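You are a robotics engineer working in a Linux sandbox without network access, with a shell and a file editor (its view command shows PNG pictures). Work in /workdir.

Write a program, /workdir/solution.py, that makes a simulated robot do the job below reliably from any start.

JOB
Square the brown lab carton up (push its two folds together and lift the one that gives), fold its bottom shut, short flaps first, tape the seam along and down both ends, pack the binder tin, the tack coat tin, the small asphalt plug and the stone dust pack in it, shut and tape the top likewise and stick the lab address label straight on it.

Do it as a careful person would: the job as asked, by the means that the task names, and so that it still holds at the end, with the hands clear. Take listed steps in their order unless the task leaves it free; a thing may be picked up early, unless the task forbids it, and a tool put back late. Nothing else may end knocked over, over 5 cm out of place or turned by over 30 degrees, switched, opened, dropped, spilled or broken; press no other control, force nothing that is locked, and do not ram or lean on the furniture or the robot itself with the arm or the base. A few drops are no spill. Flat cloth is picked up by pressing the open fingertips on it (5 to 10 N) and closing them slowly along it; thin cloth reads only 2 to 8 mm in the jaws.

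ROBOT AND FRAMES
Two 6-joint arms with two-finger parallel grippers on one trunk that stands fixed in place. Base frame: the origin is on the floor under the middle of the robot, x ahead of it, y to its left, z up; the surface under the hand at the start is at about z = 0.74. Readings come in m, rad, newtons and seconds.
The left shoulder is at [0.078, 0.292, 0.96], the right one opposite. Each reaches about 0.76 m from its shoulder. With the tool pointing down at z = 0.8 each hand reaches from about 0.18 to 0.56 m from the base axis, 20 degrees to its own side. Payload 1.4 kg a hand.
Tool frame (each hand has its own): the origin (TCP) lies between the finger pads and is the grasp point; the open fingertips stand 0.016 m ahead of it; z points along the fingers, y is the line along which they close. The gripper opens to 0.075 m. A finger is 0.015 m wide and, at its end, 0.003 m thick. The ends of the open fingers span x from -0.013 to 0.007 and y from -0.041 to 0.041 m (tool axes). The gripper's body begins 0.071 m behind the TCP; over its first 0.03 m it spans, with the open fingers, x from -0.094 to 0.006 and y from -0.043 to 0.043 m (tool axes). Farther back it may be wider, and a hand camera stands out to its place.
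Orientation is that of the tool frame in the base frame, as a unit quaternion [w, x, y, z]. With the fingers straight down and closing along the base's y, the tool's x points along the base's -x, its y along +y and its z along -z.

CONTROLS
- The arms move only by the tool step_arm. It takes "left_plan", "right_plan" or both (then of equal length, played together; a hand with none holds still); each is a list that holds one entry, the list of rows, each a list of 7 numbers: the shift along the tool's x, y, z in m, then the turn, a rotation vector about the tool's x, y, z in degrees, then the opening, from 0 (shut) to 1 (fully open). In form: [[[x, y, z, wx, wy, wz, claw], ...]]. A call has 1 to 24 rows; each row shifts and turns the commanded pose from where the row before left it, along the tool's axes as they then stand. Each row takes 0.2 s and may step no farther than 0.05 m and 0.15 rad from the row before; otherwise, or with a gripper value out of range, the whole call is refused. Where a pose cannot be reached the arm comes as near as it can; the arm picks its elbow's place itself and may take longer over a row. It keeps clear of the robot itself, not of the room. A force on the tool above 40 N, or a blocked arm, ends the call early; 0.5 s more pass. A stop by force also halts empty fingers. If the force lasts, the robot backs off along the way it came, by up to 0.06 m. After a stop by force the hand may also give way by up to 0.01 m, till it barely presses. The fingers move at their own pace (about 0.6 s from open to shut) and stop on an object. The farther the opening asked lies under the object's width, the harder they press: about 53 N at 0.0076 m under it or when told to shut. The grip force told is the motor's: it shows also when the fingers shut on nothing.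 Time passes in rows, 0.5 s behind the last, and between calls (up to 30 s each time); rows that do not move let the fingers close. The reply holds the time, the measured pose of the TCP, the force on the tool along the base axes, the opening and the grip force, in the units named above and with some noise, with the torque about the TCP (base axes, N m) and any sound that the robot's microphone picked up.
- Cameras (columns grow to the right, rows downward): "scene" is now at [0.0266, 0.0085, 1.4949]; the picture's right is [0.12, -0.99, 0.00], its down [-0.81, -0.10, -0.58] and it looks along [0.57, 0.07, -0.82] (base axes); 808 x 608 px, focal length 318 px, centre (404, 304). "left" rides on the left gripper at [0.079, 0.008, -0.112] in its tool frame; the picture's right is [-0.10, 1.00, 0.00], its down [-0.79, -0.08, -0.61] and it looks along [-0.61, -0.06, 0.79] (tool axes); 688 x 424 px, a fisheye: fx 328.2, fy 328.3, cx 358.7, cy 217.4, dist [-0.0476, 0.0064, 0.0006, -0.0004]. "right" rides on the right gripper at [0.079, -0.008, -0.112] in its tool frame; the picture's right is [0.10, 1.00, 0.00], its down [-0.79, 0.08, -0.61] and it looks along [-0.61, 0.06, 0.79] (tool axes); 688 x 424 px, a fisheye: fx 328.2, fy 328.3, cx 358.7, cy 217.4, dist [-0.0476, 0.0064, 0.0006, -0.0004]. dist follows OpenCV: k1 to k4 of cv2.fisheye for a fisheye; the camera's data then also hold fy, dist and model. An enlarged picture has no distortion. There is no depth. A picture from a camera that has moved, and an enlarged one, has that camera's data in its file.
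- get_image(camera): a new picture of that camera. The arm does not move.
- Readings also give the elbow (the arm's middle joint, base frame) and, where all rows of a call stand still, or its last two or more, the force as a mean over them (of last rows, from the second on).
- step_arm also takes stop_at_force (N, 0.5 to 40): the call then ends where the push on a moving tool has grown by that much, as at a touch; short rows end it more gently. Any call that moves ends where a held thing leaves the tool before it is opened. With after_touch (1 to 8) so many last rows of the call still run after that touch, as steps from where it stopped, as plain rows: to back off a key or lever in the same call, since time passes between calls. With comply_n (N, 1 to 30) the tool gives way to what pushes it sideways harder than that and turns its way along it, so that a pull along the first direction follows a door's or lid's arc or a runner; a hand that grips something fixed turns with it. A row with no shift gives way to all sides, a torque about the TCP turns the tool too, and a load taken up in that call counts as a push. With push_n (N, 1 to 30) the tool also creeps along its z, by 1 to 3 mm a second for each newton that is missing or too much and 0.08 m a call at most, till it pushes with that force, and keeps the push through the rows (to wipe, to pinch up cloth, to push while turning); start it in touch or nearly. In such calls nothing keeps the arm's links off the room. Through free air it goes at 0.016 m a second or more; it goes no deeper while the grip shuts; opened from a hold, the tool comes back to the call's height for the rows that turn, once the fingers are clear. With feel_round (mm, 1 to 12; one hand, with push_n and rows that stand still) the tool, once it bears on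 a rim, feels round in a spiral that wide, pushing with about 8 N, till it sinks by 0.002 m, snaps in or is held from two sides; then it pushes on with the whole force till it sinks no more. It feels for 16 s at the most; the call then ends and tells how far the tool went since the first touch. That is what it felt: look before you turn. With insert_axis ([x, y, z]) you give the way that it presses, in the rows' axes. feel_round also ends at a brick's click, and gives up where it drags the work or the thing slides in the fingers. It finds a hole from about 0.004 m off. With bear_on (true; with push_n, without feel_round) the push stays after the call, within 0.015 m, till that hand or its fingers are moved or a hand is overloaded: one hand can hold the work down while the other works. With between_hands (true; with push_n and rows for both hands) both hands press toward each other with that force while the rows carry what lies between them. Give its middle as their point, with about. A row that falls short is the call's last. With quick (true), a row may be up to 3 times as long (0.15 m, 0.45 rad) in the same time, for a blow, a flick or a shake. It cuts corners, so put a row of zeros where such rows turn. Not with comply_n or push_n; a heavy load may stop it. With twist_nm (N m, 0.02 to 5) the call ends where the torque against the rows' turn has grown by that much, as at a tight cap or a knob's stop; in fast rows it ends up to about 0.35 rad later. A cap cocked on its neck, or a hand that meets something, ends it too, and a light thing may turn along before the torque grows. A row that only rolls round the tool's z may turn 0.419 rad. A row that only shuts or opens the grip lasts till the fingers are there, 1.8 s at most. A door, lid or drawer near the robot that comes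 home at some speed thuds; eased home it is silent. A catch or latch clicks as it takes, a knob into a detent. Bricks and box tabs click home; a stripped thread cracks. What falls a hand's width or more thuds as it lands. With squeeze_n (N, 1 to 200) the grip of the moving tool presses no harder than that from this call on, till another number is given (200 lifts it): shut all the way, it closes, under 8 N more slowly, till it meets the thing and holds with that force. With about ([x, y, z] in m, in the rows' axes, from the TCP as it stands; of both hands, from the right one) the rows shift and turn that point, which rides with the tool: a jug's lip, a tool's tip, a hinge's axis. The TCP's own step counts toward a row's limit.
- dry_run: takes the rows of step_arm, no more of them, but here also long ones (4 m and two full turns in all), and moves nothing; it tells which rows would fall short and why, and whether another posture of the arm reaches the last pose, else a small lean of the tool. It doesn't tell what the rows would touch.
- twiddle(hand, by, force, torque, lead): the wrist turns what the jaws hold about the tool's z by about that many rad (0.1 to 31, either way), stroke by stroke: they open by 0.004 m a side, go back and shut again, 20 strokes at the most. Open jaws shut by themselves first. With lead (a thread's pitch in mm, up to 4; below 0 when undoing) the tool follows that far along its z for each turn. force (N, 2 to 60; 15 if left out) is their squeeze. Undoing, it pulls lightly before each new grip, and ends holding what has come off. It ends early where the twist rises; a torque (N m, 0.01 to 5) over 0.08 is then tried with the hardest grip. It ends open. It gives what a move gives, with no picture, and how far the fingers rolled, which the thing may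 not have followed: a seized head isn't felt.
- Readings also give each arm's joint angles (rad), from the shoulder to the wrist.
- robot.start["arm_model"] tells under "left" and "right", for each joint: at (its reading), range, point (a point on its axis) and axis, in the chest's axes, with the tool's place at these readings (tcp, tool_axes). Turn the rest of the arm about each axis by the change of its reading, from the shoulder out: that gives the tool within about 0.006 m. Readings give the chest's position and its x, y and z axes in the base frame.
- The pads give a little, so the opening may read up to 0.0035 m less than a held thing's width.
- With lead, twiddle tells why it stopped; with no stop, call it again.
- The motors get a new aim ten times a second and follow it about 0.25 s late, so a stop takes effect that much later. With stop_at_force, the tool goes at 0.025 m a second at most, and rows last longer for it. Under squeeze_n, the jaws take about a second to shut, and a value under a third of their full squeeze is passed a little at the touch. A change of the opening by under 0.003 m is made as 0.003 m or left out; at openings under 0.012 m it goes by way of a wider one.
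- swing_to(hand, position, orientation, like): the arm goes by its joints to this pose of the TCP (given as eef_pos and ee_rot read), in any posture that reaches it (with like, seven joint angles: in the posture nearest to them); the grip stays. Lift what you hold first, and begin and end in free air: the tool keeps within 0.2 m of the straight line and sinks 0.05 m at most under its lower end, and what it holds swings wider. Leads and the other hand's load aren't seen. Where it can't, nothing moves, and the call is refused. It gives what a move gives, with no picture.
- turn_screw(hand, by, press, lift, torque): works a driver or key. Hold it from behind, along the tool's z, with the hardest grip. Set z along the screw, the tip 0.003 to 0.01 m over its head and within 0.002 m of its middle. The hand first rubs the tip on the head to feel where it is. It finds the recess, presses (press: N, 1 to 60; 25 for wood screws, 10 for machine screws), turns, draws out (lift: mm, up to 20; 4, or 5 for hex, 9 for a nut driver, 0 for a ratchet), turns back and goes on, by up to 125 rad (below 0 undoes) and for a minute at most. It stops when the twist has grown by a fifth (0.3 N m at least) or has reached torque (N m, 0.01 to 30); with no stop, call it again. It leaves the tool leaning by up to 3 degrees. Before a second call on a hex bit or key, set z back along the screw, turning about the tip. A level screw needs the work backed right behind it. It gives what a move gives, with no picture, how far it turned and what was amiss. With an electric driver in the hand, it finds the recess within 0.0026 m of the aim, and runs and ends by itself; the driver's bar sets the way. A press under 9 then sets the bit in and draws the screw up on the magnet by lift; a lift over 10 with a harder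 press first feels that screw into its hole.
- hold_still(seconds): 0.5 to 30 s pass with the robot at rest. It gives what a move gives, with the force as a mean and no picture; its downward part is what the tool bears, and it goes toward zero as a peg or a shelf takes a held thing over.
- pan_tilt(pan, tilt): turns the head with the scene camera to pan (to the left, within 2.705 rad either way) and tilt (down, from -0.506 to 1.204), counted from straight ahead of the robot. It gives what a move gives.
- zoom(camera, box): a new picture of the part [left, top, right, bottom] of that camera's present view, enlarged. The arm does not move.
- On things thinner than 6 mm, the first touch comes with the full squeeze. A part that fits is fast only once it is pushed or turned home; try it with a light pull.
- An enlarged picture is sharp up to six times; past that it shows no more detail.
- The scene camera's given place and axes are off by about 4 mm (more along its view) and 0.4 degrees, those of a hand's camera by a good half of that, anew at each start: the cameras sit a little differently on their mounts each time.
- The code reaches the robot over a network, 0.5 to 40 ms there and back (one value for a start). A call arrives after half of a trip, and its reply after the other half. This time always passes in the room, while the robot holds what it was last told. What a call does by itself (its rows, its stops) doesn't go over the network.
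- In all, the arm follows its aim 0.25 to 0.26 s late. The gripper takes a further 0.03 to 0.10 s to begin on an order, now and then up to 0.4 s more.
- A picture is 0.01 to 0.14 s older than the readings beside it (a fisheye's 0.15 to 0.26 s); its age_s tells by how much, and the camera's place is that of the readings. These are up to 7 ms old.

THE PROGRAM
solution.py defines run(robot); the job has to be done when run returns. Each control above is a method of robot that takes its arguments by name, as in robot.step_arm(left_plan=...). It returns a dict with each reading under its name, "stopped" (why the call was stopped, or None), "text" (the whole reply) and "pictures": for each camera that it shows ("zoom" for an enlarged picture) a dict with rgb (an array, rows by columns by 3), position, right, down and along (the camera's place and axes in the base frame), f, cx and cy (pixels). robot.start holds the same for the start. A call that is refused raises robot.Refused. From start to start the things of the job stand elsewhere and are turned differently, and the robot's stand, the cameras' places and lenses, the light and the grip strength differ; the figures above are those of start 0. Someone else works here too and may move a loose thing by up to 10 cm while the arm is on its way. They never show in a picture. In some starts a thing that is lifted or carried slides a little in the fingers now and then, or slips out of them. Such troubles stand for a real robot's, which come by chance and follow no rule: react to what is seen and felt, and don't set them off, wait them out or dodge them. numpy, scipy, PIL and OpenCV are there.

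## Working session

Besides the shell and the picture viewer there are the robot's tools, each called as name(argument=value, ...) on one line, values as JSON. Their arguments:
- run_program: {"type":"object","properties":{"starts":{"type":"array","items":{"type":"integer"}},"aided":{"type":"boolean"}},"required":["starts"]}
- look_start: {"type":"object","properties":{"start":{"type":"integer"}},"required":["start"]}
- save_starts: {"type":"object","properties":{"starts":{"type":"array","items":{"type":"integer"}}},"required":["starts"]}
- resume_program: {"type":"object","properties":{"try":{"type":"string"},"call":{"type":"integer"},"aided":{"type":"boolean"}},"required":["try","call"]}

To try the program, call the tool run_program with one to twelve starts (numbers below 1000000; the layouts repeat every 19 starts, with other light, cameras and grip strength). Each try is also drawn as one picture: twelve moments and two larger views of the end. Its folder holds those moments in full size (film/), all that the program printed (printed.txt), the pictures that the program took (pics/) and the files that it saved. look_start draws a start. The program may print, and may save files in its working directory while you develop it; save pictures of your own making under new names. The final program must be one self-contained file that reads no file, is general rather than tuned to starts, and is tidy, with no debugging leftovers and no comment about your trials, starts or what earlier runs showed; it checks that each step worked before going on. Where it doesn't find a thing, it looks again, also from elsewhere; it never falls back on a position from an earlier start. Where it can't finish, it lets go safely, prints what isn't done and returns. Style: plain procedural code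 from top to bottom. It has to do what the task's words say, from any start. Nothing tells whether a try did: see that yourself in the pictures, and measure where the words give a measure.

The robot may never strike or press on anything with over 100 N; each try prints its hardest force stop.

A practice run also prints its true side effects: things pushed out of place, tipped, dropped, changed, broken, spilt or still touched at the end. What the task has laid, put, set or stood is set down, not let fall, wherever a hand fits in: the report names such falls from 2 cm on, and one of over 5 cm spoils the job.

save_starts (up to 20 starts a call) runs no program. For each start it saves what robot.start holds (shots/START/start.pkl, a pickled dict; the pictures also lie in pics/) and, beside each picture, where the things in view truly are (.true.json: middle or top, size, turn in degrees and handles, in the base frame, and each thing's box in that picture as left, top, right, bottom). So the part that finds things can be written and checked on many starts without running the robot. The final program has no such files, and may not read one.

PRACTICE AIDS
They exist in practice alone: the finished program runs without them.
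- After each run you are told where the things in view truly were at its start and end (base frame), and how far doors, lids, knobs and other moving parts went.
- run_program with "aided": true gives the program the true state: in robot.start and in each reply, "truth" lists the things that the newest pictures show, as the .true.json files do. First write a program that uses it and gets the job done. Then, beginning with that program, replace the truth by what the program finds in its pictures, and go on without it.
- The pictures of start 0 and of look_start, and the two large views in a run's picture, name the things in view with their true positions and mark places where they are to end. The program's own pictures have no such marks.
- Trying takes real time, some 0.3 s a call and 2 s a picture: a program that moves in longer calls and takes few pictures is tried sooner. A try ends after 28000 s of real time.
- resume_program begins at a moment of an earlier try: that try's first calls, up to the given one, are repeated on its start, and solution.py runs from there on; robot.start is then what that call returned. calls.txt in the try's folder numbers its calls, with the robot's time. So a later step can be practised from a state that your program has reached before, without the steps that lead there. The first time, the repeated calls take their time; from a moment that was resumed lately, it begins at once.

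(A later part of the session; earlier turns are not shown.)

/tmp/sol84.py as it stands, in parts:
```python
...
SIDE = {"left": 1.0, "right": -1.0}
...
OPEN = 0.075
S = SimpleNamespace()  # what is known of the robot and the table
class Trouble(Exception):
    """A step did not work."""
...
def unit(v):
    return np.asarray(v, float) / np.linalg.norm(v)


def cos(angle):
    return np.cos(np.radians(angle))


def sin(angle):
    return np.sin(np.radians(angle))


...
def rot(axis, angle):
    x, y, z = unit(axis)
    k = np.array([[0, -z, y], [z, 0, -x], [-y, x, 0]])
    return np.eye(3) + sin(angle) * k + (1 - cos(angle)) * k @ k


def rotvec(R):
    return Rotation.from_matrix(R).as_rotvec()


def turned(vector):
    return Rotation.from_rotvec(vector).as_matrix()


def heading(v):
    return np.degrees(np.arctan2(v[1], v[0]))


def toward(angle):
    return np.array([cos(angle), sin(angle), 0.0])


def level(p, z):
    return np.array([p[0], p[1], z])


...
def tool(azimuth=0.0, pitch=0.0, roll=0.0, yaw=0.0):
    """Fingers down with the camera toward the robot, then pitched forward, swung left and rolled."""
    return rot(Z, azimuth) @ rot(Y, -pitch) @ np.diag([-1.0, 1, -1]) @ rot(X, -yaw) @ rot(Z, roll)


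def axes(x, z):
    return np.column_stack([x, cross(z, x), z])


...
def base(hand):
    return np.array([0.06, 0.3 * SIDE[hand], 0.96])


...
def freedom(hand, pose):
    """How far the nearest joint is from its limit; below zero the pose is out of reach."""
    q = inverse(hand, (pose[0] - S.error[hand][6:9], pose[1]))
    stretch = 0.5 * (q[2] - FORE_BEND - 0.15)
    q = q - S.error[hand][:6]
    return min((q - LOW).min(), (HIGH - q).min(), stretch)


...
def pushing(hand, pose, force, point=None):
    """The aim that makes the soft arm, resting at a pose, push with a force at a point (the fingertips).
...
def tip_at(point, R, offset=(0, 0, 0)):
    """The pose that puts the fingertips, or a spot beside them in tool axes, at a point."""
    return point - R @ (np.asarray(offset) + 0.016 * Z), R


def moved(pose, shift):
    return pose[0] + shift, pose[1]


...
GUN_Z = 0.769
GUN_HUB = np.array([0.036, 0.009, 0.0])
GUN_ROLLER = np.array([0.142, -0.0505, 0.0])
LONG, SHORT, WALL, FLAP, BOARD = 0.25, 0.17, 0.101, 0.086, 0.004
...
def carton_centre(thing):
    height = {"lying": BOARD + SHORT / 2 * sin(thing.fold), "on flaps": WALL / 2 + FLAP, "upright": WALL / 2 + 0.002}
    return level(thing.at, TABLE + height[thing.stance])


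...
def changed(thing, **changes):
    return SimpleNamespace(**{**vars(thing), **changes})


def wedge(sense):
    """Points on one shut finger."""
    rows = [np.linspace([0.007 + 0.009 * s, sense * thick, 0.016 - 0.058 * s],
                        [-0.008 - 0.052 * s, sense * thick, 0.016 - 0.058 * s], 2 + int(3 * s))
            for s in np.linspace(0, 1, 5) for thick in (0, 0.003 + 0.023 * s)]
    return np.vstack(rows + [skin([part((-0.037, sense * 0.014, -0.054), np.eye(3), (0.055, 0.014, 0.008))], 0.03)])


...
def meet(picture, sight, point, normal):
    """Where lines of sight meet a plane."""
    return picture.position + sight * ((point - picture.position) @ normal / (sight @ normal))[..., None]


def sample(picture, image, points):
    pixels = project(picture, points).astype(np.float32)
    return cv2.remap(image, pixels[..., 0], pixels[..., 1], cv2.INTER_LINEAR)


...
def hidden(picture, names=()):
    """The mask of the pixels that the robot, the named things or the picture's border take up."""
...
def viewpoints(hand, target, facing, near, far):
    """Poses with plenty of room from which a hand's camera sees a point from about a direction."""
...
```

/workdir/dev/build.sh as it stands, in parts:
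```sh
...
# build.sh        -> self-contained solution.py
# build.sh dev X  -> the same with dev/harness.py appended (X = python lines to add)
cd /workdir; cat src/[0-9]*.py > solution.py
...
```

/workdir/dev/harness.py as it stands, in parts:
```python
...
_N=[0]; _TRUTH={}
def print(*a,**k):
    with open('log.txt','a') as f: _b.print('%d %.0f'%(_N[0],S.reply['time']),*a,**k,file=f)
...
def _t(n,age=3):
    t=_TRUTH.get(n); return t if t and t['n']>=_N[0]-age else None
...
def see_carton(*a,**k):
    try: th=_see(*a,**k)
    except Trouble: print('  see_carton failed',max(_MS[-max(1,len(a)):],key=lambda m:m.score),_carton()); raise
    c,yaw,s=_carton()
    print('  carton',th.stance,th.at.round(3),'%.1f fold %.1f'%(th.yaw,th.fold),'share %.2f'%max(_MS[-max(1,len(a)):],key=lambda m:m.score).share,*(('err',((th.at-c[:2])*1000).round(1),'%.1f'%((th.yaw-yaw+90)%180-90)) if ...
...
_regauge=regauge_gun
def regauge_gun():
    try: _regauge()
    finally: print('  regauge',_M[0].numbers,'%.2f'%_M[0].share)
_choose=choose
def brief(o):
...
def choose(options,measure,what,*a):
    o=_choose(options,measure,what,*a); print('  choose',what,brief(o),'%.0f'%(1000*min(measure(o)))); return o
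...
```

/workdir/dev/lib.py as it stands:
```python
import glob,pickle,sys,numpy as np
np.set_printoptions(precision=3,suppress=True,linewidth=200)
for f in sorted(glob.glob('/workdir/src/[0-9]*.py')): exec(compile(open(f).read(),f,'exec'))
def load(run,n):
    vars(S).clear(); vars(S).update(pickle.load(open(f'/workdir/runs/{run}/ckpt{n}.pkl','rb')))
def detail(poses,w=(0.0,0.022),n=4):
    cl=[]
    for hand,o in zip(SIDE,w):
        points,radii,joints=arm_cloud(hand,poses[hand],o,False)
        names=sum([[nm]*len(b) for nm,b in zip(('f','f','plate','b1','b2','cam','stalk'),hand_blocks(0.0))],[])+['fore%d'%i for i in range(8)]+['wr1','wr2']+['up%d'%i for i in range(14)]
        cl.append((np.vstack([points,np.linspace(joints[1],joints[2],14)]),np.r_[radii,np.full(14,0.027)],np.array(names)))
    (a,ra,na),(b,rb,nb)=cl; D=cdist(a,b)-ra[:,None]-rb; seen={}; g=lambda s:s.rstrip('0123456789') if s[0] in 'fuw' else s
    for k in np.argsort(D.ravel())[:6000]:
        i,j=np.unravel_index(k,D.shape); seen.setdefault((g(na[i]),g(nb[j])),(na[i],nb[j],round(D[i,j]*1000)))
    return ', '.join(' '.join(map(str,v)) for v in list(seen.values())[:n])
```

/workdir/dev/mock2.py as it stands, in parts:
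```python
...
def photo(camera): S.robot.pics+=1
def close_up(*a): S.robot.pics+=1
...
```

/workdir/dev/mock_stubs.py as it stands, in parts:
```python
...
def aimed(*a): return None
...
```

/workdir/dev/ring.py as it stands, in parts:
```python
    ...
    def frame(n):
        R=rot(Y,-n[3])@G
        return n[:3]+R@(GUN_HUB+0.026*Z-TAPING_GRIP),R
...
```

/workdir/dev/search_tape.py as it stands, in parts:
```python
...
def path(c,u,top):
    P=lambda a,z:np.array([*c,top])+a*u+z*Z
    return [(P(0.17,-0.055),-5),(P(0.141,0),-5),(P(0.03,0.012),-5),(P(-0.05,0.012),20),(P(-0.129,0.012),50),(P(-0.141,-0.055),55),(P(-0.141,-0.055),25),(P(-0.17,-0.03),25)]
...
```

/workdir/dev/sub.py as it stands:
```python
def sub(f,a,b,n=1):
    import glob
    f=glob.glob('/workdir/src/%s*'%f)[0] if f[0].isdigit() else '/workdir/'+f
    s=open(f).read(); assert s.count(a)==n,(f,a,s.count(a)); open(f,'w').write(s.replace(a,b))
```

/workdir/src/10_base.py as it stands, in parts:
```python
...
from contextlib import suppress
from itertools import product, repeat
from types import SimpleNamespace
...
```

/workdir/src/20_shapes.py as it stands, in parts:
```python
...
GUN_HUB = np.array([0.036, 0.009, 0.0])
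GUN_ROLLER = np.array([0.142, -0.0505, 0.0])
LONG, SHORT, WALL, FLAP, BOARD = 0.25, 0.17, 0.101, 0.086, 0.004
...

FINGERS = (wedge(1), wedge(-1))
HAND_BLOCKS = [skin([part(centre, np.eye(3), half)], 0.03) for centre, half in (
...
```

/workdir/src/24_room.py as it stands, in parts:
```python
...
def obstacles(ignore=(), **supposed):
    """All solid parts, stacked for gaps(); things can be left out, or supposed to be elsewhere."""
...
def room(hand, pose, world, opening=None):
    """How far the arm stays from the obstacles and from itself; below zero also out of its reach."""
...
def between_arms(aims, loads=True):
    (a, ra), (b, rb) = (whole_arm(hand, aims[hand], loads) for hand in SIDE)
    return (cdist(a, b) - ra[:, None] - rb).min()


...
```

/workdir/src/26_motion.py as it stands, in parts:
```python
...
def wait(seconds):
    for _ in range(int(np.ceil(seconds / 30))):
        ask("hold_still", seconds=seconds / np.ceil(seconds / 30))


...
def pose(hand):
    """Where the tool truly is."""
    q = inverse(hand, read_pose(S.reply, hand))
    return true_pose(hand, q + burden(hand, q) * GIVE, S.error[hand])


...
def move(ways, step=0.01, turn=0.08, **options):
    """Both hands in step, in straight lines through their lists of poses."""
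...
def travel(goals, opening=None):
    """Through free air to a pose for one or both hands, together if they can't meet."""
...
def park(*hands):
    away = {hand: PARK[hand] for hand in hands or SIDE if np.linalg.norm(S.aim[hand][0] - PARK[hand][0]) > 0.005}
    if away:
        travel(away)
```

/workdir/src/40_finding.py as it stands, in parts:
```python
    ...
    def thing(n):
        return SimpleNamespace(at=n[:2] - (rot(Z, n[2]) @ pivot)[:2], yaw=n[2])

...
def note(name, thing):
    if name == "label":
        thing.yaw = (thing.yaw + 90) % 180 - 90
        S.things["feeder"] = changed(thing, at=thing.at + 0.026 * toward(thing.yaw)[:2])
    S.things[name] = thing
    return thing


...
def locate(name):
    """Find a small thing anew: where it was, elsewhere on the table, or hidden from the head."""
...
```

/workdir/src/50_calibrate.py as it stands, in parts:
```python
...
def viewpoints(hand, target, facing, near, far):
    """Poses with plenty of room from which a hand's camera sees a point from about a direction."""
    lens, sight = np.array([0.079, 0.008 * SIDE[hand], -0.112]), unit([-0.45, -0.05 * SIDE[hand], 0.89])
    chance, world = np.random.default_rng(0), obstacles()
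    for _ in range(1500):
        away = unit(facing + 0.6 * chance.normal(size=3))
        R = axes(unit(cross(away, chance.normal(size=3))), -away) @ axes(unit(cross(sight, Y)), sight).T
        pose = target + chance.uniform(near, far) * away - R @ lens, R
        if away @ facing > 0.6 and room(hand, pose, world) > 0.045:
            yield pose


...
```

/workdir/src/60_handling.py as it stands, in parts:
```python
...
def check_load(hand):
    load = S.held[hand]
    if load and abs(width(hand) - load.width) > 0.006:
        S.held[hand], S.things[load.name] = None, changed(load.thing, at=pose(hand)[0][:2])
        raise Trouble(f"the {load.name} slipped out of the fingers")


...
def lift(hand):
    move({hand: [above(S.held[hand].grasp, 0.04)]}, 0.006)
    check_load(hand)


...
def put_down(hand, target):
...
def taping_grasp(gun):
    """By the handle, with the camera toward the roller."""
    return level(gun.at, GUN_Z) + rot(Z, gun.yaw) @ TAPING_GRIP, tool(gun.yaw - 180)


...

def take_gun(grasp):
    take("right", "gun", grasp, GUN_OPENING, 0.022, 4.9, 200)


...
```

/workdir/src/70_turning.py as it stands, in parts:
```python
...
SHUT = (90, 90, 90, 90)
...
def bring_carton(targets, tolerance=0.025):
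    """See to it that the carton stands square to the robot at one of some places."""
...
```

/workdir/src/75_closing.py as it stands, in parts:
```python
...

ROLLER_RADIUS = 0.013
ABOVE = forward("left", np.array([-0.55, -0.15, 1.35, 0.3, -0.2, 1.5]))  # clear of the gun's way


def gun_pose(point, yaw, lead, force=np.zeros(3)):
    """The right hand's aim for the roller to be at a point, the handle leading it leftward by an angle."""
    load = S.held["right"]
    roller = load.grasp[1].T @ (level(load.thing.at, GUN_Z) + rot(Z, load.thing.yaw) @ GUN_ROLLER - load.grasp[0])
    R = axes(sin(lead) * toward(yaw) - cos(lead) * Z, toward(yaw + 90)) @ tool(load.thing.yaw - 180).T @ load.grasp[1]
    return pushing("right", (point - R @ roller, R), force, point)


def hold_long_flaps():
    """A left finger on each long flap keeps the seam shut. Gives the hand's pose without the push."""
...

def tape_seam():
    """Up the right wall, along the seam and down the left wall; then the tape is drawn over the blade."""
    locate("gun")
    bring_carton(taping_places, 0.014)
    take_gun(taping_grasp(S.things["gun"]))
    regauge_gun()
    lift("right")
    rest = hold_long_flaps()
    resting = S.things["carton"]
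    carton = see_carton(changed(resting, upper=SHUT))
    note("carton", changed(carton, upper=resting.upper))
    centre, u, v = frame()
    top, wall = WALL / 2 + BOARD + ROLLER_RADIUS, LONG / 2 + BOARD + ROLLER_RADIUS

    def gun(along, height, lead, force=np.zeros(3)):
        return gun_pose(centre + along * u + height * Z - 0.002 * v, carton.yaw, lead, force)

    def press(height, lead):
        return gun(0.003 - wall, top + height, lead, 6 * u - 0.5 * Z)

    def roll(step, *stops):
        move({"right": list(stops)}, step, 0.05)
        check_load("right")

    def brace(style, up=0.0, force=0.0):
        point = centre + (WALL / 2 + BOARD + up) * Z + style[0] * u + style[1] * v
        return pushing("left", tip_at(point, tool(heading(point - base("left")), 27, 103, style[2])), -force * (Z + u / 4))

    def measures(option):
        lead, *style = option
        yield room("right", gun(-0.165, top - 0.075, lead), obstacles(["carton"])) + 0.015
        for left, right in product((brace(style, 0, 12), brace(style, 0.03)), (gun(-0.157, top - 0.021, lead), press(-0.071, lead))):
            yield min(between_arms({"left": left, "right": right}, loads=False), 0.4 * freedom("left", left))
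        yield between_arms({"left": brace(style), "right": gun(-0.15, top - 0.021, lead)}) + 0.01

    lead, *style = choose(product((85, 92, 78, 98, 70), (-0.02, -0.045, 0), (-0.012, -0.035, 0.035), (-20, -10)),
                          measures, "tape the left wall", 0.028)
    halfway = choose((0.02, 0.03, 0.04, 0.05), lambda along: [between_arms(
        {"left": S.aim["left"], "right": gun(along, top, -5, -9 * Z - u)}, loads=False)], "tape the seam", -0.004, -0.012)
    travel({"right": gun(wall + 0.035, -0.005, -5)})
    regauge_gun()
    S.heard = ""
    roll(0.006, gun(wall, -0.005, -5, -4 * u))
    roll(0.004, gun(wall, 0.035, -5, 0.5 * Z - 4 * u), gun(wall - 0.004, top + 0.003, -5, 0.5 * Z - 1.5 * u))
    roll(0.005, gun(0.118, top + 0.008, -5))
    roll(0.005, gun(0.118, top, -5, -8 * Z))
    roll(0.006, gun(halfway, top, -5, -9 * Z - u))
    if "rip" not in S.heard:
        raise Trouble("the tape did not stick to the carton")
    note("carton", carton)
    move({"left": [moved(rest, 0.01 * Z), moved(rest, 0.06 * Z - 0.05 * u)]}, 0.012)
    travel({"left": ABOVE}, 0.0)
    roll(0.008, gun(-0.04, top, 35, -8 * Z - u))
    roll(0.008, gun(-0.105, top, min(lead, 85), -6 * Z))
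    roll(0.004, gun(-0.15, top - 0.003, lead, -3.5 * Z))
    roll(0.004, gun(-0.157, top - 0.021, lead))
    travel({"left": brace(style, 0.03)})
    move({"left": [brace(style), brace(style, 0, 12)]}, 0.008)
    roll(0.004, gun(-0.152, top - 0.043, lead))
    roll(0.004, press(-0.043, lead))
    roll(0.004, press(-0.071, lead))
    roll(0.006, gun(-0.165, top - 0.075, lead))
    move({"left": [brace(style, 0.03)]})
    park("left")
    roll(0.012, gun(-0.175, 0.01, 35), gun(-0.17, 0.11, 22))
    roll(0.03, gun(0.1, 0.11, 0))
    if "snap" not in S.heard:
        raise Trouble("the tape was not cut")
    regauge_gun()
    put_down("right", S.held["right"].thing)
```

View /tmp/s.png

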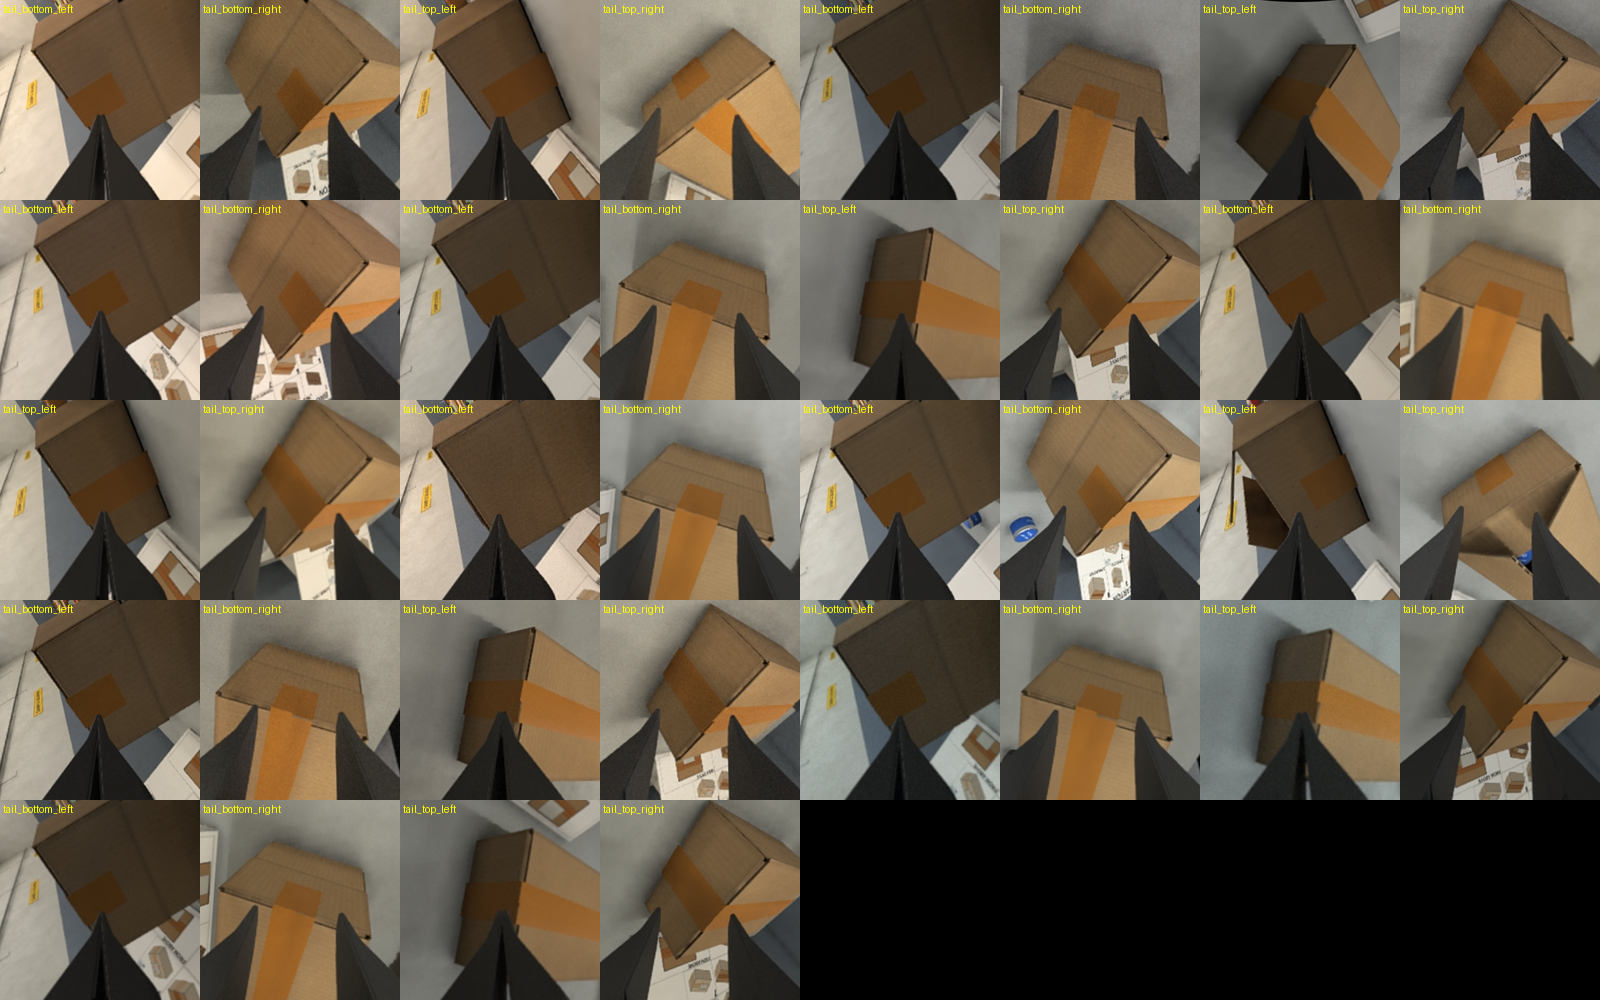

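```bash
cd /workdir && awk '/== step 12/,/== step 13/' runs/086_start146/log.txt | cut -c1-200; cat > dev/tailcheck.py <<'E'
exec(open('/workdir/dev/lib.py').read())
def tape_on(picture, start, end, across):
    points = np.linspace(start, end, 9)[:, None] + np.array([-0.048, -0.011, 0.011, 0.048])[:, None] * across
    rgb = np.log(sample(picture, cv2.GaussianBlur(picture.rgb.astype(np.float32), (0, 0), 1.5), points) + 4)
    warm = rgb[..., 0] - rgb[..., 2]
    return (warm[:,1:3].min(1)-np.median(warm[:,[0,3]]))
for d in sorted(glob.glob('runs/08[68]*')):
    for tag in ('bottom','top'):
        try: pics,c=pickle.load(open(d+'/tail_%s.pkl'%tag,'rb'))
        except Exception: continue
        centre,u,v=carton_centre(c),toward(c.yaw),toward(c.yaw+90); o=''
        for hand,side in SIDE.items():
            if hand in pics:
                edge=centre+WALL/2*Z-side*(LONG/2+BOARD)*u
                o+=' %s %s'%(hand[0],(tape_on(pics[hand],edge-0.004*Z,edge-0.068*Z,v)*100).round().astype(int))
        print(d[5:],tag[:3],o)
E
python3 dev/tailcheck.py; cat src/70_turning.py
```

```text
218 393 == step 12 tape its bottom cpu 24
221 398   seen scene gun err [1.1 4.3] 0.0 share 0.99 vis 0.50
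223 398   carton on flaps [ 0.384 -0.12 ] -88.5 fold 90.0 share 0.93 err [4.3 0.5] -0.5 wall 89 bot -,88,-,53 top -,0,-,-
223 398   choose put the carton (0.41 -0.15 -90) 80
223 398   choose carry the carton [(0.41 -0.15 -90) [0 0]] 19
231 418   seen scene tack coat tin None share 0.90 vis 0.34
232 418   carton on flaps [ 0.41 -0.15] -90.6 fold 90.0 share 0.92 err [ 3.  -0.6] -0.6 wall 90 bot -,88,-,53 top -,-,-,-
232 418   choose put the carton (0.41 -0.15 -90) 80
235 423   seen right gun err [-5.1 -4.1] 0.0 share 0.61 vis 0.42
242 430   regauge [-0.002  0.    -3.84 ] 0.99
243 432   choose hold the long flaps [[ 0.41  -0.081  0.944] z[-0.01 -0.57 -0.82]] 102
249 444   carton on flaps [ 0.41  -0.145] -90.6 fold 90.0 share 0.96 err [3.  4.4] -0.6 wall 90 bot 91,90,90,90 top 1,-,1,0
249 444   choose tape the left wall [92 0 -0.012 -20] 33
249 444   choose tape the seam 0.02 81
251 450   regauge [ 0.006  0.    -3.12 ] 0.99
277 529   regauge [ 0.004  0.    -0.93 ] 0.99
287 548   carton on flaps [ 0.406 -0.148] -90.0 fold 90.0 share 0.96 err [ 5.2 -0.6] -1.0 wall 90 bot -,91,-,90 top -,-,-,-
294 564 == step 13 turn it over cpu 28
086_start135 bot  l [61 61 57 60 60 61 61  5  4] r [61 63 60 60 60 59 61 43  0]
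086_start135 top  l [-11  -8  48  56  58  56  54  52  51] r [ 2 -1  0  0  0  6 60 64 59]
086_start136 bot  l [ 69  56 -19  70  70  71  73  16   5] r [61 57 58 55 54 51 25  1  0]
086_start136 top  l [55 53 53 53 50 57 57 56 53] r [46 50 51 52 53 55 54 57 53]
086_start140 bot  l [70 76  4 67 80 79 80 48  6] r [53 53 54 54 56 55 56  3  0]
086_start141 bot  l [67 62 65 68 67 68 69 16  6] r [54 57 57 57 56 55 53 38  4]
086_start141 top  l [56 54 53 54 54 57 57 56 54] r [51 53 53 54 53 53 53 54 56]
086_start143 bot  l [67 73 49 68 67 67 64 24  3] r [57 60 58 59 59 59 58 32  2]
086_start143 top  l [41 56 45 46 53 51 51 52 49] r [52 52 54 53 53 55 55 57 60]
086_start145 bot  l [ 7 -4 -4 -1  0  0 -1  0 -1] r [-3  0  1  1  1  0  1  0  1]
086_start146 bot  l [-3  1 -2  2  1  4  3  4  6] r [61 61 58 58 58 57 47  6  0]
086_start148 bot  l [69 58  0 71 72 70 71  4  2] r [55 55 54 54 54 58 58 46  1]
086_start148 top  l [ -5  -2 -19   0   0  50  55  52  49] r [-2 -2  1  1  2  2 34 61 62]
086_start149 bot  l [73 77 72 77 76 80 78  4  2] r [59 55 55 56 53 54 16  1 -2]
086_start149 top  l [57 47 52 54 58 60 58 54 55] r [50 53 49 51 52 50 52 52 52]
086_start150 bot  l [70 69 72 72 70 73 74 14  6] r [54 53 53 52 51 51 28  1  0]
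086_start150 top  l [52 45 51 52 50 54 54 51 49] r [55 54 54 56 55 57 58 58 56]
086_start151 bot  l [67 70 46 68 73 71 73 12  5] r [54 56 58 55 53 53 51 19  0]
086_start151 top  l [50 24 31 44 50 52 53 53 46] r [57 56 55 55 57 57 58 60 59]
088_start145 bot  l [ 2  1 28 76 75  5  5  6  5] r [-3  0  0  0  0  0  0  0  0]
# ---------------------------------------------------------------- carrying and turning the carton

TIP_EDGE = 0.007 * X  # the fingertips' edge on the camera's side
SHUT = (90, 90, 90, 90)
CLASP_FORCE = 11


def quartered(carton):
    """The carton after a quarter turn that takes its near side up."""
    if carton.stance != "lying":
        return changed(carton, stance="lying", upper=carton.lower, lower=carton.upper)
    return changed(carton, stance="upright" if carton.lower == SHUT else "on flaps")


def clasp(hand, hold, stop, out=0.0, force=0.0):
    """Open fingertips on an end wall at a stop of the carton's flight. They hold only if they lean less than 45."""
    (swing, lean, roll), (point, yaw, done) = hold, stop
    inward = SIDE[hand] * toward(yaw)
    R = leaning(inward, sin(swing - done) * toward(yaw + 90) - cos(swing - done) * Z, lean) @ rot(Z, roll)
    touch = point - inward * (LONG / 2 + BOARD + out)
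    return pushing(hand, tip_at(touch, R, cos(roll) * TIP_EDGE), force * inward, touch)


def flight(carton, target, turn, offset):
    """The carton's way just over the table: the point that the hands hold, the yaw and the turn so far."""
    centre, u, v = frame(carton)
    held = centre + offset[0] * v + offset[1] * Z
    profile = (np.vstack([corners(a) for a in shape("carton", carton)]) - held) @ np.column_stack([v, Z])
    end = carton_centre(target) + (offset[0] * cos(turn) + offset[1] * sin(turn)) * toward(target.yaw + 90)
    stops = []
    for share in np.linspace(0, 1, 19 if turn else 5):
        depth = (profile @ [sin(turn * share), -cos(turn * share)]).max()
        stops.append((level(held + (end - held) * share, TABLE + depth),
                      carton.yaw + (target.yaw - carton.yaw) * share, turn * share))
    return stops


def carry_carton(targets, turn=0):
    """Between both hands to the first of some places that has room, with a quarter turn if asked."""
    carton, others, here = S.things["carton"], obstacles(["carton"]), obstacles()
    rise = (0.025 if turn else 0.012) * Z
    holds = list(product((58, 50, 66, 42) if turn else (0, 15, -15, 30, -30, 45, -45), (35, 30, 38), (0, 180)))
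    if not turn:
        offsets = [(0, 0)] if carton.stance == "on flaps" else [(0, 0.025), (0, 0.037)]
    elif carton.stance == "lying":
        offsets = [(-0.022 * (carton.lower == SHUT), up) for up in (0.03, 0.04, 0.015)]
    else:
        offsets = [(0, 0), (-0.02, 0)]

    def best_hold(hand, target, offset):
        stops, there = flight(carton, target, turn, offset), obstacles(carton=target)

        def measures(hold):
            for stop, world in ((stops[0], here), (stops[-1], there)):
                yield room(hand, clasp(hand, hold, stop, 0.02), world, OPEN)
                yield room(hand, clasp(hand, hold, stop), others, OPEN)
                yield 0.4 * freedom(hand, clasp(hand, hold, stop, 0, CLASP_FORCE)) + 0.004
            yield from (room(hand, moved(clasp(hand, hold, stop), rise), others, OPEN) for stop in stops[1::4])
        return roomiest(holds, measures, 0.01)

    def measures(option):
        yield spacing("carton", option[0]) - 0.005
        yield from (best_hold(hand, *option)[1] for hand in SIDE)

    target, offset = choose(product(targets, offsets), measures, "carry the carton", 0.007)
    stops, chosen = flight(carton, target, turn, offset), {hand: best_hold(hand, target, offset)[0] for hand in SIDE}

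    def hands(stop, up=0.0, out=0.0, force=0.0):
        return {hand: moved(clasp(hand, hold, stop, out, force), up * rise) for hand, hold in chosen.items()}

    def check():
        if abs(np.linalg.norm(tip("left") - tip("right")) - LONG - 0.012) > 0.022:
            raise Trouble("the carton is not between the hands")

    travel(hands(stops[0], out=0.03), OPEN)
    move(together(hands(stops[0], out=0.01), hands(stops[0]), hands(stops[0], force=CLASP_FORCE)), 0.008)
    check()
    move(together(*(hands(stop, 1, force=CLASP_FORCE) for stop in stops)), 0.012)
    move(together(hands(stops[-1], force=CLASP_FORCE)), 0.005)
    note("carton", target)
    check()
    move(together(hands(stops[-1], force=5), hands(stops[-1]), hands(stops[-1], out=0.03)), 0.008)


def places(carton, x, y, spread=0.02):
    """Places for the carton round a wanted one, the nearest first."""
    steps = sorted(product((0, -1, 1, -2), (0, -1, 1, -2, 2)), key=lambda step: np.hypot(*step))
    return [changed(carton, at=np.array([x, y]) + spread * np.array(step), yaw=-90.0, fold=90.0) for step in steps
            if x + spread * step[0] > S.table[0] + 0.095]


def work_places(carton):
    return places(carton, max(0.39, S.table[0] + 0.125), -0.12)


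def taping_places(carton):
    return places(carton, 0.41, -0.15)


def turning_places(carton):
    return work_places(carton)[:1] + [changed(place, yaw=yaw) for y, yaw in ((-0.08, -90.0), (-0.12, -102.0))
                                      for place in places(carton, max(0.37, S.table[0] + 0.125), y)[:9]]


def bring_carton(targets, tolerance=0.025):
    """See to it that the carton stands square to the robot at one of some places."""
    for _ in range(3):
        survey()
        carton = see_carton()
        wanted = choose(targets(carton), lambda place: [spacing("carton", place)], "put the carton", 0.017)
        if apart(carton.at, wanted.at) < tolerance and abs(carton.yaw - wanted.yaw) < 200 * tolerance:
            return carton
        carry_carton([place for place in targets(carton) if apart(place.at, wanted.at) < tolerance])
    raise Trouble("the carton does not stay where it is put")


def turn_carton(stance):
    for _ in range(4):
        survey()
        guesses = [S.things["carton"]]
        for _ in range(3):
            guesses.append(quartered(guesses[-1]))
        carton = see_carton(*guesses)
        if carton.stance == stance:
            return
        carry_carton(turning_places(quartered(carton)), 90)
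    raise Trouble("the carton does not stand")
```

```bash
cd /workdir && cat dev/sub.py; cat dev/mock_stubs.py; python3 - <<'E'
import sys; sys.path.insert(0,'dev')
from sub import sub
s=open('src/60_handling.py').read()
a=s.index('def regauge_gun():'); b=s.index('def take_gun(')
s=s[:a]+'''def regauge_gun(on_table=False):
    """The gun may slide and swivel in the fingers; the dark ring on its roll tells the hand's camera how it lies
    in them. While it is still flat on the table, its depth in the fingers is fitted in place of the swivel."""
    load, picture, (p, R) = S.held["right"], photo("right"), pose("right")
    if on_table:
        load.grasp = load.grasp[0], load.grasp[1] @ turned(rotvec(load.grasp[1].T @ R) * Y)
    spokes, radii = np.array([toward(angle) for angle in range(110, 251, 4)]), np.arange(0.02, 0.052, 0.0001)
    red = cv2.GaussianBlur(picture.rgb[..., 0].astype(np.float32), (0, 0), 0.8)

    def grasp(n):
        turn = load.grasp[1] @ rot(Y, 0 if on_table else n[2] / 0.0016)
        return load.grasp[0] + turn @ [n[0], n[1], n[2] * on_table], turn

    def ring(n):
        turn, flat = R @ grasp(n)[1].T, rot(Z, load.thing.yaw)
        return p + turn @ (level(load.thing.at, GUN_Z) + flat @ (GUN_HUB + 0.026 * Z) - grasp(n)[0]), turn @ flat

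    def misses(n):
        centre, face = ring(n)
        return np.linalg.norm(meet(picture, sights, centre, face[:, 2]) - centre, axis=1) - GUN_RING

    numbers = np.zeros(3)
    for _ in range(2):
        centre, face = ring(numbers)
        points = centre + (radii[:, None] * spokes[:, None]) @ face.T
        values = sample(picture, red, points)
        dips = np.minimum(values[:, :-50], values[:, 50:]) / (values[:, 25:-25] + 10)
        sights = (points[np.arange(len(spokes)), 25 + dips.argmax(1)] - picture.position)[dips.max(1) > 1.3]
        fit = len(sights) > 15 and least_squares(misses, numbers, loss="soft_l1", f_scale=0.0002, x_scale=0.001)
        if not fit or np.median(np.abs(fit.fun)) > 0.0005:
            raise Trouble("the gun does not lie right in the fingers")
        numbers = fit.x
    load.grasp = grasp(numbers)


'''+s[b:]
open('src/60_handling.py','w').write(s)
sub('20',"GUN_ROLLER = ","GUN_RING = 0.0372\nGUN_ROLLER = ")
sub('75','''ROLLER_RADIUS = 0.013
''','''ROLLER_RADIUS = 0.013
CANT = 2.5  # the loaded wrist rides higher than it is aimed, and the tape sticks only under a level roller
''')
sub('75','''def gun_pose(point, yaw, lead, force=np.zeros(3)):
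    """The right hand's aim for the roller to be at a point, the handle leading it leftward by an angle."""
    load = S.held["right"]
    roller = load.grasp[1].T @ (level(load.thing.at, GUN_Z) + rot(Z, load.thing.yaw) @ GUN_ROLLER - load.grasp[0])
    R = axes(sin(lead) * toward(yaw) - cos(lead) * Z, toward(yaw + 90)) @ tool(load.thing.yaw - 180).T @ load.grasp[1]
    return pushing("right", (point - R @ roller, R), force, point)
''','''def roller_in_hand():
    load = S.held["right"]
    return load.grasp[1].T @ (level(load.thing.at, GUN_Z) + rot(Z, load.thing.yaw) @ GUN_ROLLER - load.grasp[0])


def gun_pose(point, yaw, lead, force=np.zeros(3)):
    """The right hand's aim for the roller to be at a point, the handle leading it leftward by an angle."""
    load, u = S.held["right"], toward(yaw)
    R = rot(u, -CANT) @ axes(sin(lead) * u - cos(lead) * Z, toward(yaw + 90)) @ tool(load.thing.yaw - 180).T @ load.grasp[1]
    return pushing("right", (point - R @ roller_in_hand(), R), force, point)


def taped(picture, start, end, across):
    """Whether a strip of the carton has tape on it, which is far less blue than the card on either side."""
    points = np.linspace(start, end, 16)[:, None] + np.array([-0.048, -0.011, 0.011, 0.048])[:, None] * across
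    logs = np.log(sample(picture, cv2.GaussianBlur(picture.rgb.astype(np.float32), (0, 0), 1.5), points) + 4)
    warm, seen = logs[..., 0] - logs[..., 2], sample(picture, 1 - hidden(picture), points) > 0
    tape, card = warm[:, 1:3][seen[:, 1:3]], warm[:, ::3][seen[:, ::3]]
    return min(len(tape), len(card)) > 7 and np.mean(tape > np.median(card) + 0.22) > 0.85


def check_tape():
    """The head looks at the seam, and each hand at its end of the carton."""
    park()
    carton = S.things["carton"]
    see_carton(changed(carton, upper=SHUT), changed(carton, upper=(90, 90, 50, 50)))
    centre, u, v = frame()
    middle = centre + (WALL / 2 + BOARD) * Z
    if not taped(close_up(middle, 0.16), middle - 0.115 * u, middle + 0.115 * u, v):
        raise Trouble("the seam is not taped all along")
    note("carton", changed(S.things["carton"], upper=SHUT))
    for hand, side in SIDE.items():
        edge = centre + WALL / 2 * Z - side * (LONG / 2 + BOARD) * u
        stops = viewpoints(hand, edge - 0.025 * Z, unit(0.7 * Z - side * u - 0.3 * v), 0.2, 0.3)
        for stop in islice((stop for stop in stops if side * (stop[0] + stop[1] @ LENS - edge) @ u < -0.1), 2):
            travel({hand: stop}, OPEN)
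            wait(0.5)
            if taped(photo(hand), edge - 0.008 * Z, edge - 0.04 * Z, v):
                break
        else:
            raise Trouble(f"the tape does not run down the {hand} end")
''')
sub('10',"from itertools import product, repeat","from itertools import islice, product, repeat")
sub('50',"""    lens, sight = np.array([0.079, 0.008 * SIDE[hand], -0.112]), unit([-0.45, -0.05 * SIDE[hand], 0.89])
""","""    lens, sight = LENS + 0.008 * SIDE[hand] * Y, unit([-0.45, -0.05 * SIDE[hand], 0.89])
""")
sub('20',"FINGERS = (wedge(1), wedge(-1))","LENS = np.array([0.079, 0, -0.112])\nFINGERS = (wedge(1), wedge(-1))")
s=open('src/75_closing.py').read()
a=s.index('def tape_seam():')
s=s[:a]+'''def tape_seam():
    """Up the right wall, along the seam and down the left wall; then the tape is drawn over the blade."""
    locate("gun")
    bring_carton(taping_places, 0.014)
    take_gun(taping_grasp(S.things["gun"]))
    regauge_gun(on_table=True)
    lift("right")
    rest = hold_long_flaps()
    resting = S.things["carton"]
    carton = see_carton(changed(resting, upper=SHUT))
    note("carton", changed(carton, upper=resting.upper))
    centre, u, v = frame()
    top, wall = WALL / 2 + BOARD + ROLLER_RADIUS, LONG / 2 + BOARD + ROLLER_RADIUS

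    def gun(along, height, lead, force=np.zeros(3)):
        return gun_pose(centre + along * u + height * Z - 0.002 * v, carton.yaw, lead, force)

    def press(along, height, lead):
        return gun(along + 0.002, top + height, lead, 6 * u - 0.5 * Z)

    def reached():
        p, R = pose("right")
        return (p + R @ roller_in_hand() - centre) @ u

    def roll(step, *stops):
        move({"right": list(stops)}, step, 0.05)
        check_load("right")

    def brace(style, up=0.0, force=0.0):
        point = centre + (WALL / 2 + BOARD + up) * Z + style[0] * u + style[1] * v
        return pushing("left", tip_at(point, tool(heading(point - base("left")), 27, 103, style[2])), -force * (Z + u / 4))

    def measures(option):
        lead, *style = option
        yield room("right", gun(-0.165, top - 0.08, lead), obstacles(["carton"])) + 0.015
        for left, right in product((brace(style, 0, 12), brace(style, 0.03)),
                                   (gun(-0.157, top - 0.021, lead), press(0.004 - wall, -0.076, lead))):
            yield min(between_arms({"left": left, "right": right}, loads=False), 0.4 * freedom("left", left))
        yield between_arms({"left": brace(style), "right": gun(-0.15, top - 0.021, lead)}) + 0.01

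    lead, *style = choose(product((85, 92, 78, 98, 70), (-0.02, -0.045, 0), (-0.012, -0.035, 0.035), (-20, -10)),
                          measures, "tape the left wall", 0.028)
    halfway = choose((0.02, 0.03, 0.04, 0.05), lambda along: [between_arms(
        {"left": S.aim["left"], "right": gun(along, top, -5, -9 * Z - u)}, loads=False)], "tape the seam", -0.004, -0.012)
    travel({"right": gun(wall + 0.035, -0.014, -5)})
    regauge_gun()
    S.heard = ""
    roll(0.006, gun(wall + 0.02, -0.014, -5), gun(wall, -0.014, -5, -4 * u))
    roll(0.004, gun(wall, 0.031, -5, 0.5 * Z - 4 * u), gun(wall - 0.004, top, -5, 0.5 * Z - 1.5 * u))
    if "rip" not in S.heard:
        raise Trouble("the tape did not stick to the carton")
    roll(0.005, gun(0.118, top + 0.005, -5))
    regauge_gun()
    roll(0.005, gun(0.118, top, -5, -8 * Z))
    roll(0.006, gun(halfway, top, -5, -9 * Z - u))
    note("carton", carton)
    move({"left": [moved(rest, 0.01 * Z), moved(rest, 0.06 * Z - 0.05 * u)]}, 0.012)
    travel({"left": ABOVE}, 0.0)
    regauge_gun()
    roll(0.008, gun(-0.04, top, 35, -8 * Z - u))
    roll(0.008, gun(-0.105, top, min(lead, 85), -6 * Z))
    roll(0.004, gun(-0.15, top - 0.003, lead, -3.5 * Z))
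    roll(0.004, gun(-0.157, top - 0.021, lead))
    travel({"left": brace(style, 0.03)})
    move({"left": [brace(style), brace(style, 0, 12)]}, 0.008)
    regauge_gun()
    roll(0.004, gun(-0.152, top - 0.043, lead))
    roll(0.004, press(0.004 - wall, -0.043, lead))
    felt = np.clip(reached(), -wall, 0.02 - wall)
    roll(0.004, press(felt, -0.043, lead), press(felt, -0.076, lead))
    roll(0.006, gun(-0.165, top - 0.08, lead))
    move({"left": [brace(style, 0.03)]})
    park("left")
    roll(0.012, gun(-0.175, 0.01, 35), gun(-0.17, 0.11, 22))
    roll(0.03, gun(0.1, 0.11, 0))
    regauge_gun()
    put_down("right", S.held["right"].thing)
    check_tape()
'''
open('src/75_closing.py','w').write(s)
s=open('dev/harness.py').read()
a=s.index('def regauge_gun():'); b=s.index('_choose=choose')
s=s[:a]+'''def regauge_gun(*a,**k):
    g=S.held['right'].grasp
    _regauge(*a,**k); h=S.held['right'].grasp; t=_t('red tape gun',1)
    print('  regauge',(g[1].T@(h[0]-g[0])*1000).round(1),'%.1f'%np.degrees(rotvec(g[1].T@h[1])[1]),t and 't%s'%t['tilt'],S.heard[-25:])
_taped=taped
def taped(picture,*a):
    ok=_taped(picture,*a); print('  taped',picture.camera,ok)
    cv2.imwrite('tail_%04d_%s_%s.png'%(_N[0],picture.camera,ok),aimed(picture,(a[0]+a[1])/2,0.14,200).rgb[...,::-1].astype(np.uint8)); return ok
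'''+s[b:]
open('dev/harness.py','w').write(s)
E
```

```text
def sub(f,a,b,n=1):
    import glob
    f=glob.glob('/workdir/src/%s*'%f)[0] if f[0].isdigit() else '/workdir/'+f
    s=open(f).read(); assert s.count(a)==n,(f,a,s.count(a)); open(f,'w').write(s.replace(a,b))
def survey(): park()
def seen_from_head(name,guess): S.robot.pics+=1; return changed(guess) if name in S.things else None
def aimed(*a): return None
def match(v,c,pf,start,*a): return SimpleNamespace(share=1,numbers=start)
def spot(hand,name): S.robot.pics+=1; return S.things[name]
def see_carton(*g):
    S.robot.pics+=1; c=g[0] if g else S.things['carton']
    if NOISE and not getattr(c,'shaken',None)==tuple(c.at): c=changed(c,at=c.at+S.robot.rng.uniform(-0.008,0.008,2),yaw=c.yaw+S.robot.rng.uniform(-2.2,2.2)); c.shaken=tuple(c.at)
    return note('carton',c)
def regauge_gun(): S.robot.pics+=1
_pb=press_between
def press_between(poses,force): _pb(poses,0 if force<14 else force)
_clasp=clasp
def check_load(hand): pass
_take=take
def take(hand,name,grasp,opening,size,*a):
    S.robot.between=lambda h: size if h==hand else 0.0
    _take(hand,name,grasp,opening,size,*a)
_put=put_down
def put_down(hand,t): _put(hand,t); S.robot.between=lambda h:0.0
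_Trouble=Trouble
SOFT=('missed','not between','did not stick','not cut','far enough')
import re as _re
def soften(fname):
    import inspect
    src=inspect.getsource(globals()[fname])
    for w in SOFT: src=_re.sub(r'raise Trouble\(f?"[^"]*%s[^"]*"\)'%w,'pass',src)
    exec(compile(src,'/src/'+fname,'exec'),globals())
for n_ in('break_folds','carry_carton','tape_seam','fold_short_flaps'): soften(n_)
_choose=choose
def choose(options,measure,what,enough=0.012,least=0.0):
    o,free=roomiest(options,measure,enough)
    if free<min(enough,0.008) or VERB or 'left wall' in what and NOISE: print('   choose',what,round(free*1000),brief(o) if VERB or 'left wall' in what else '')
    if free<least: raise Trouble('no room to '+what)
    return o
VERB='-v' in sys.argv
def brief(o):
    if isinstance(o,SimpleNamespace): return '(%.2f %.2f %.0f)'%(*o.at[:2],o.yaw)
    if isinstance(o,np.ndarray): return str(o.round(3)) if o.ndim==1 else 'z'+str(o[:,2].round(2))
    if isinstance(o,(tuple,list)): return '['+' '.join(map(brief,o))+']'
    return str(o)
def attempt(step,*a):
    t=time.process_time(); t0=S.reply['time']; step(*a)
    if VERB: print(step.__name__,*a,'cpu %.1f sim %.0f'%(time.process_time()-t,S.reply['time']-t0))
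    return True
STEPS=[(w,globals()[f.__name__],*a) for w,f,*a in STEPS]
_lower=lower
def lower(hand,goal,opening): _lower(hand,goal,opening); S.robot.between=lambda h:0.0
```

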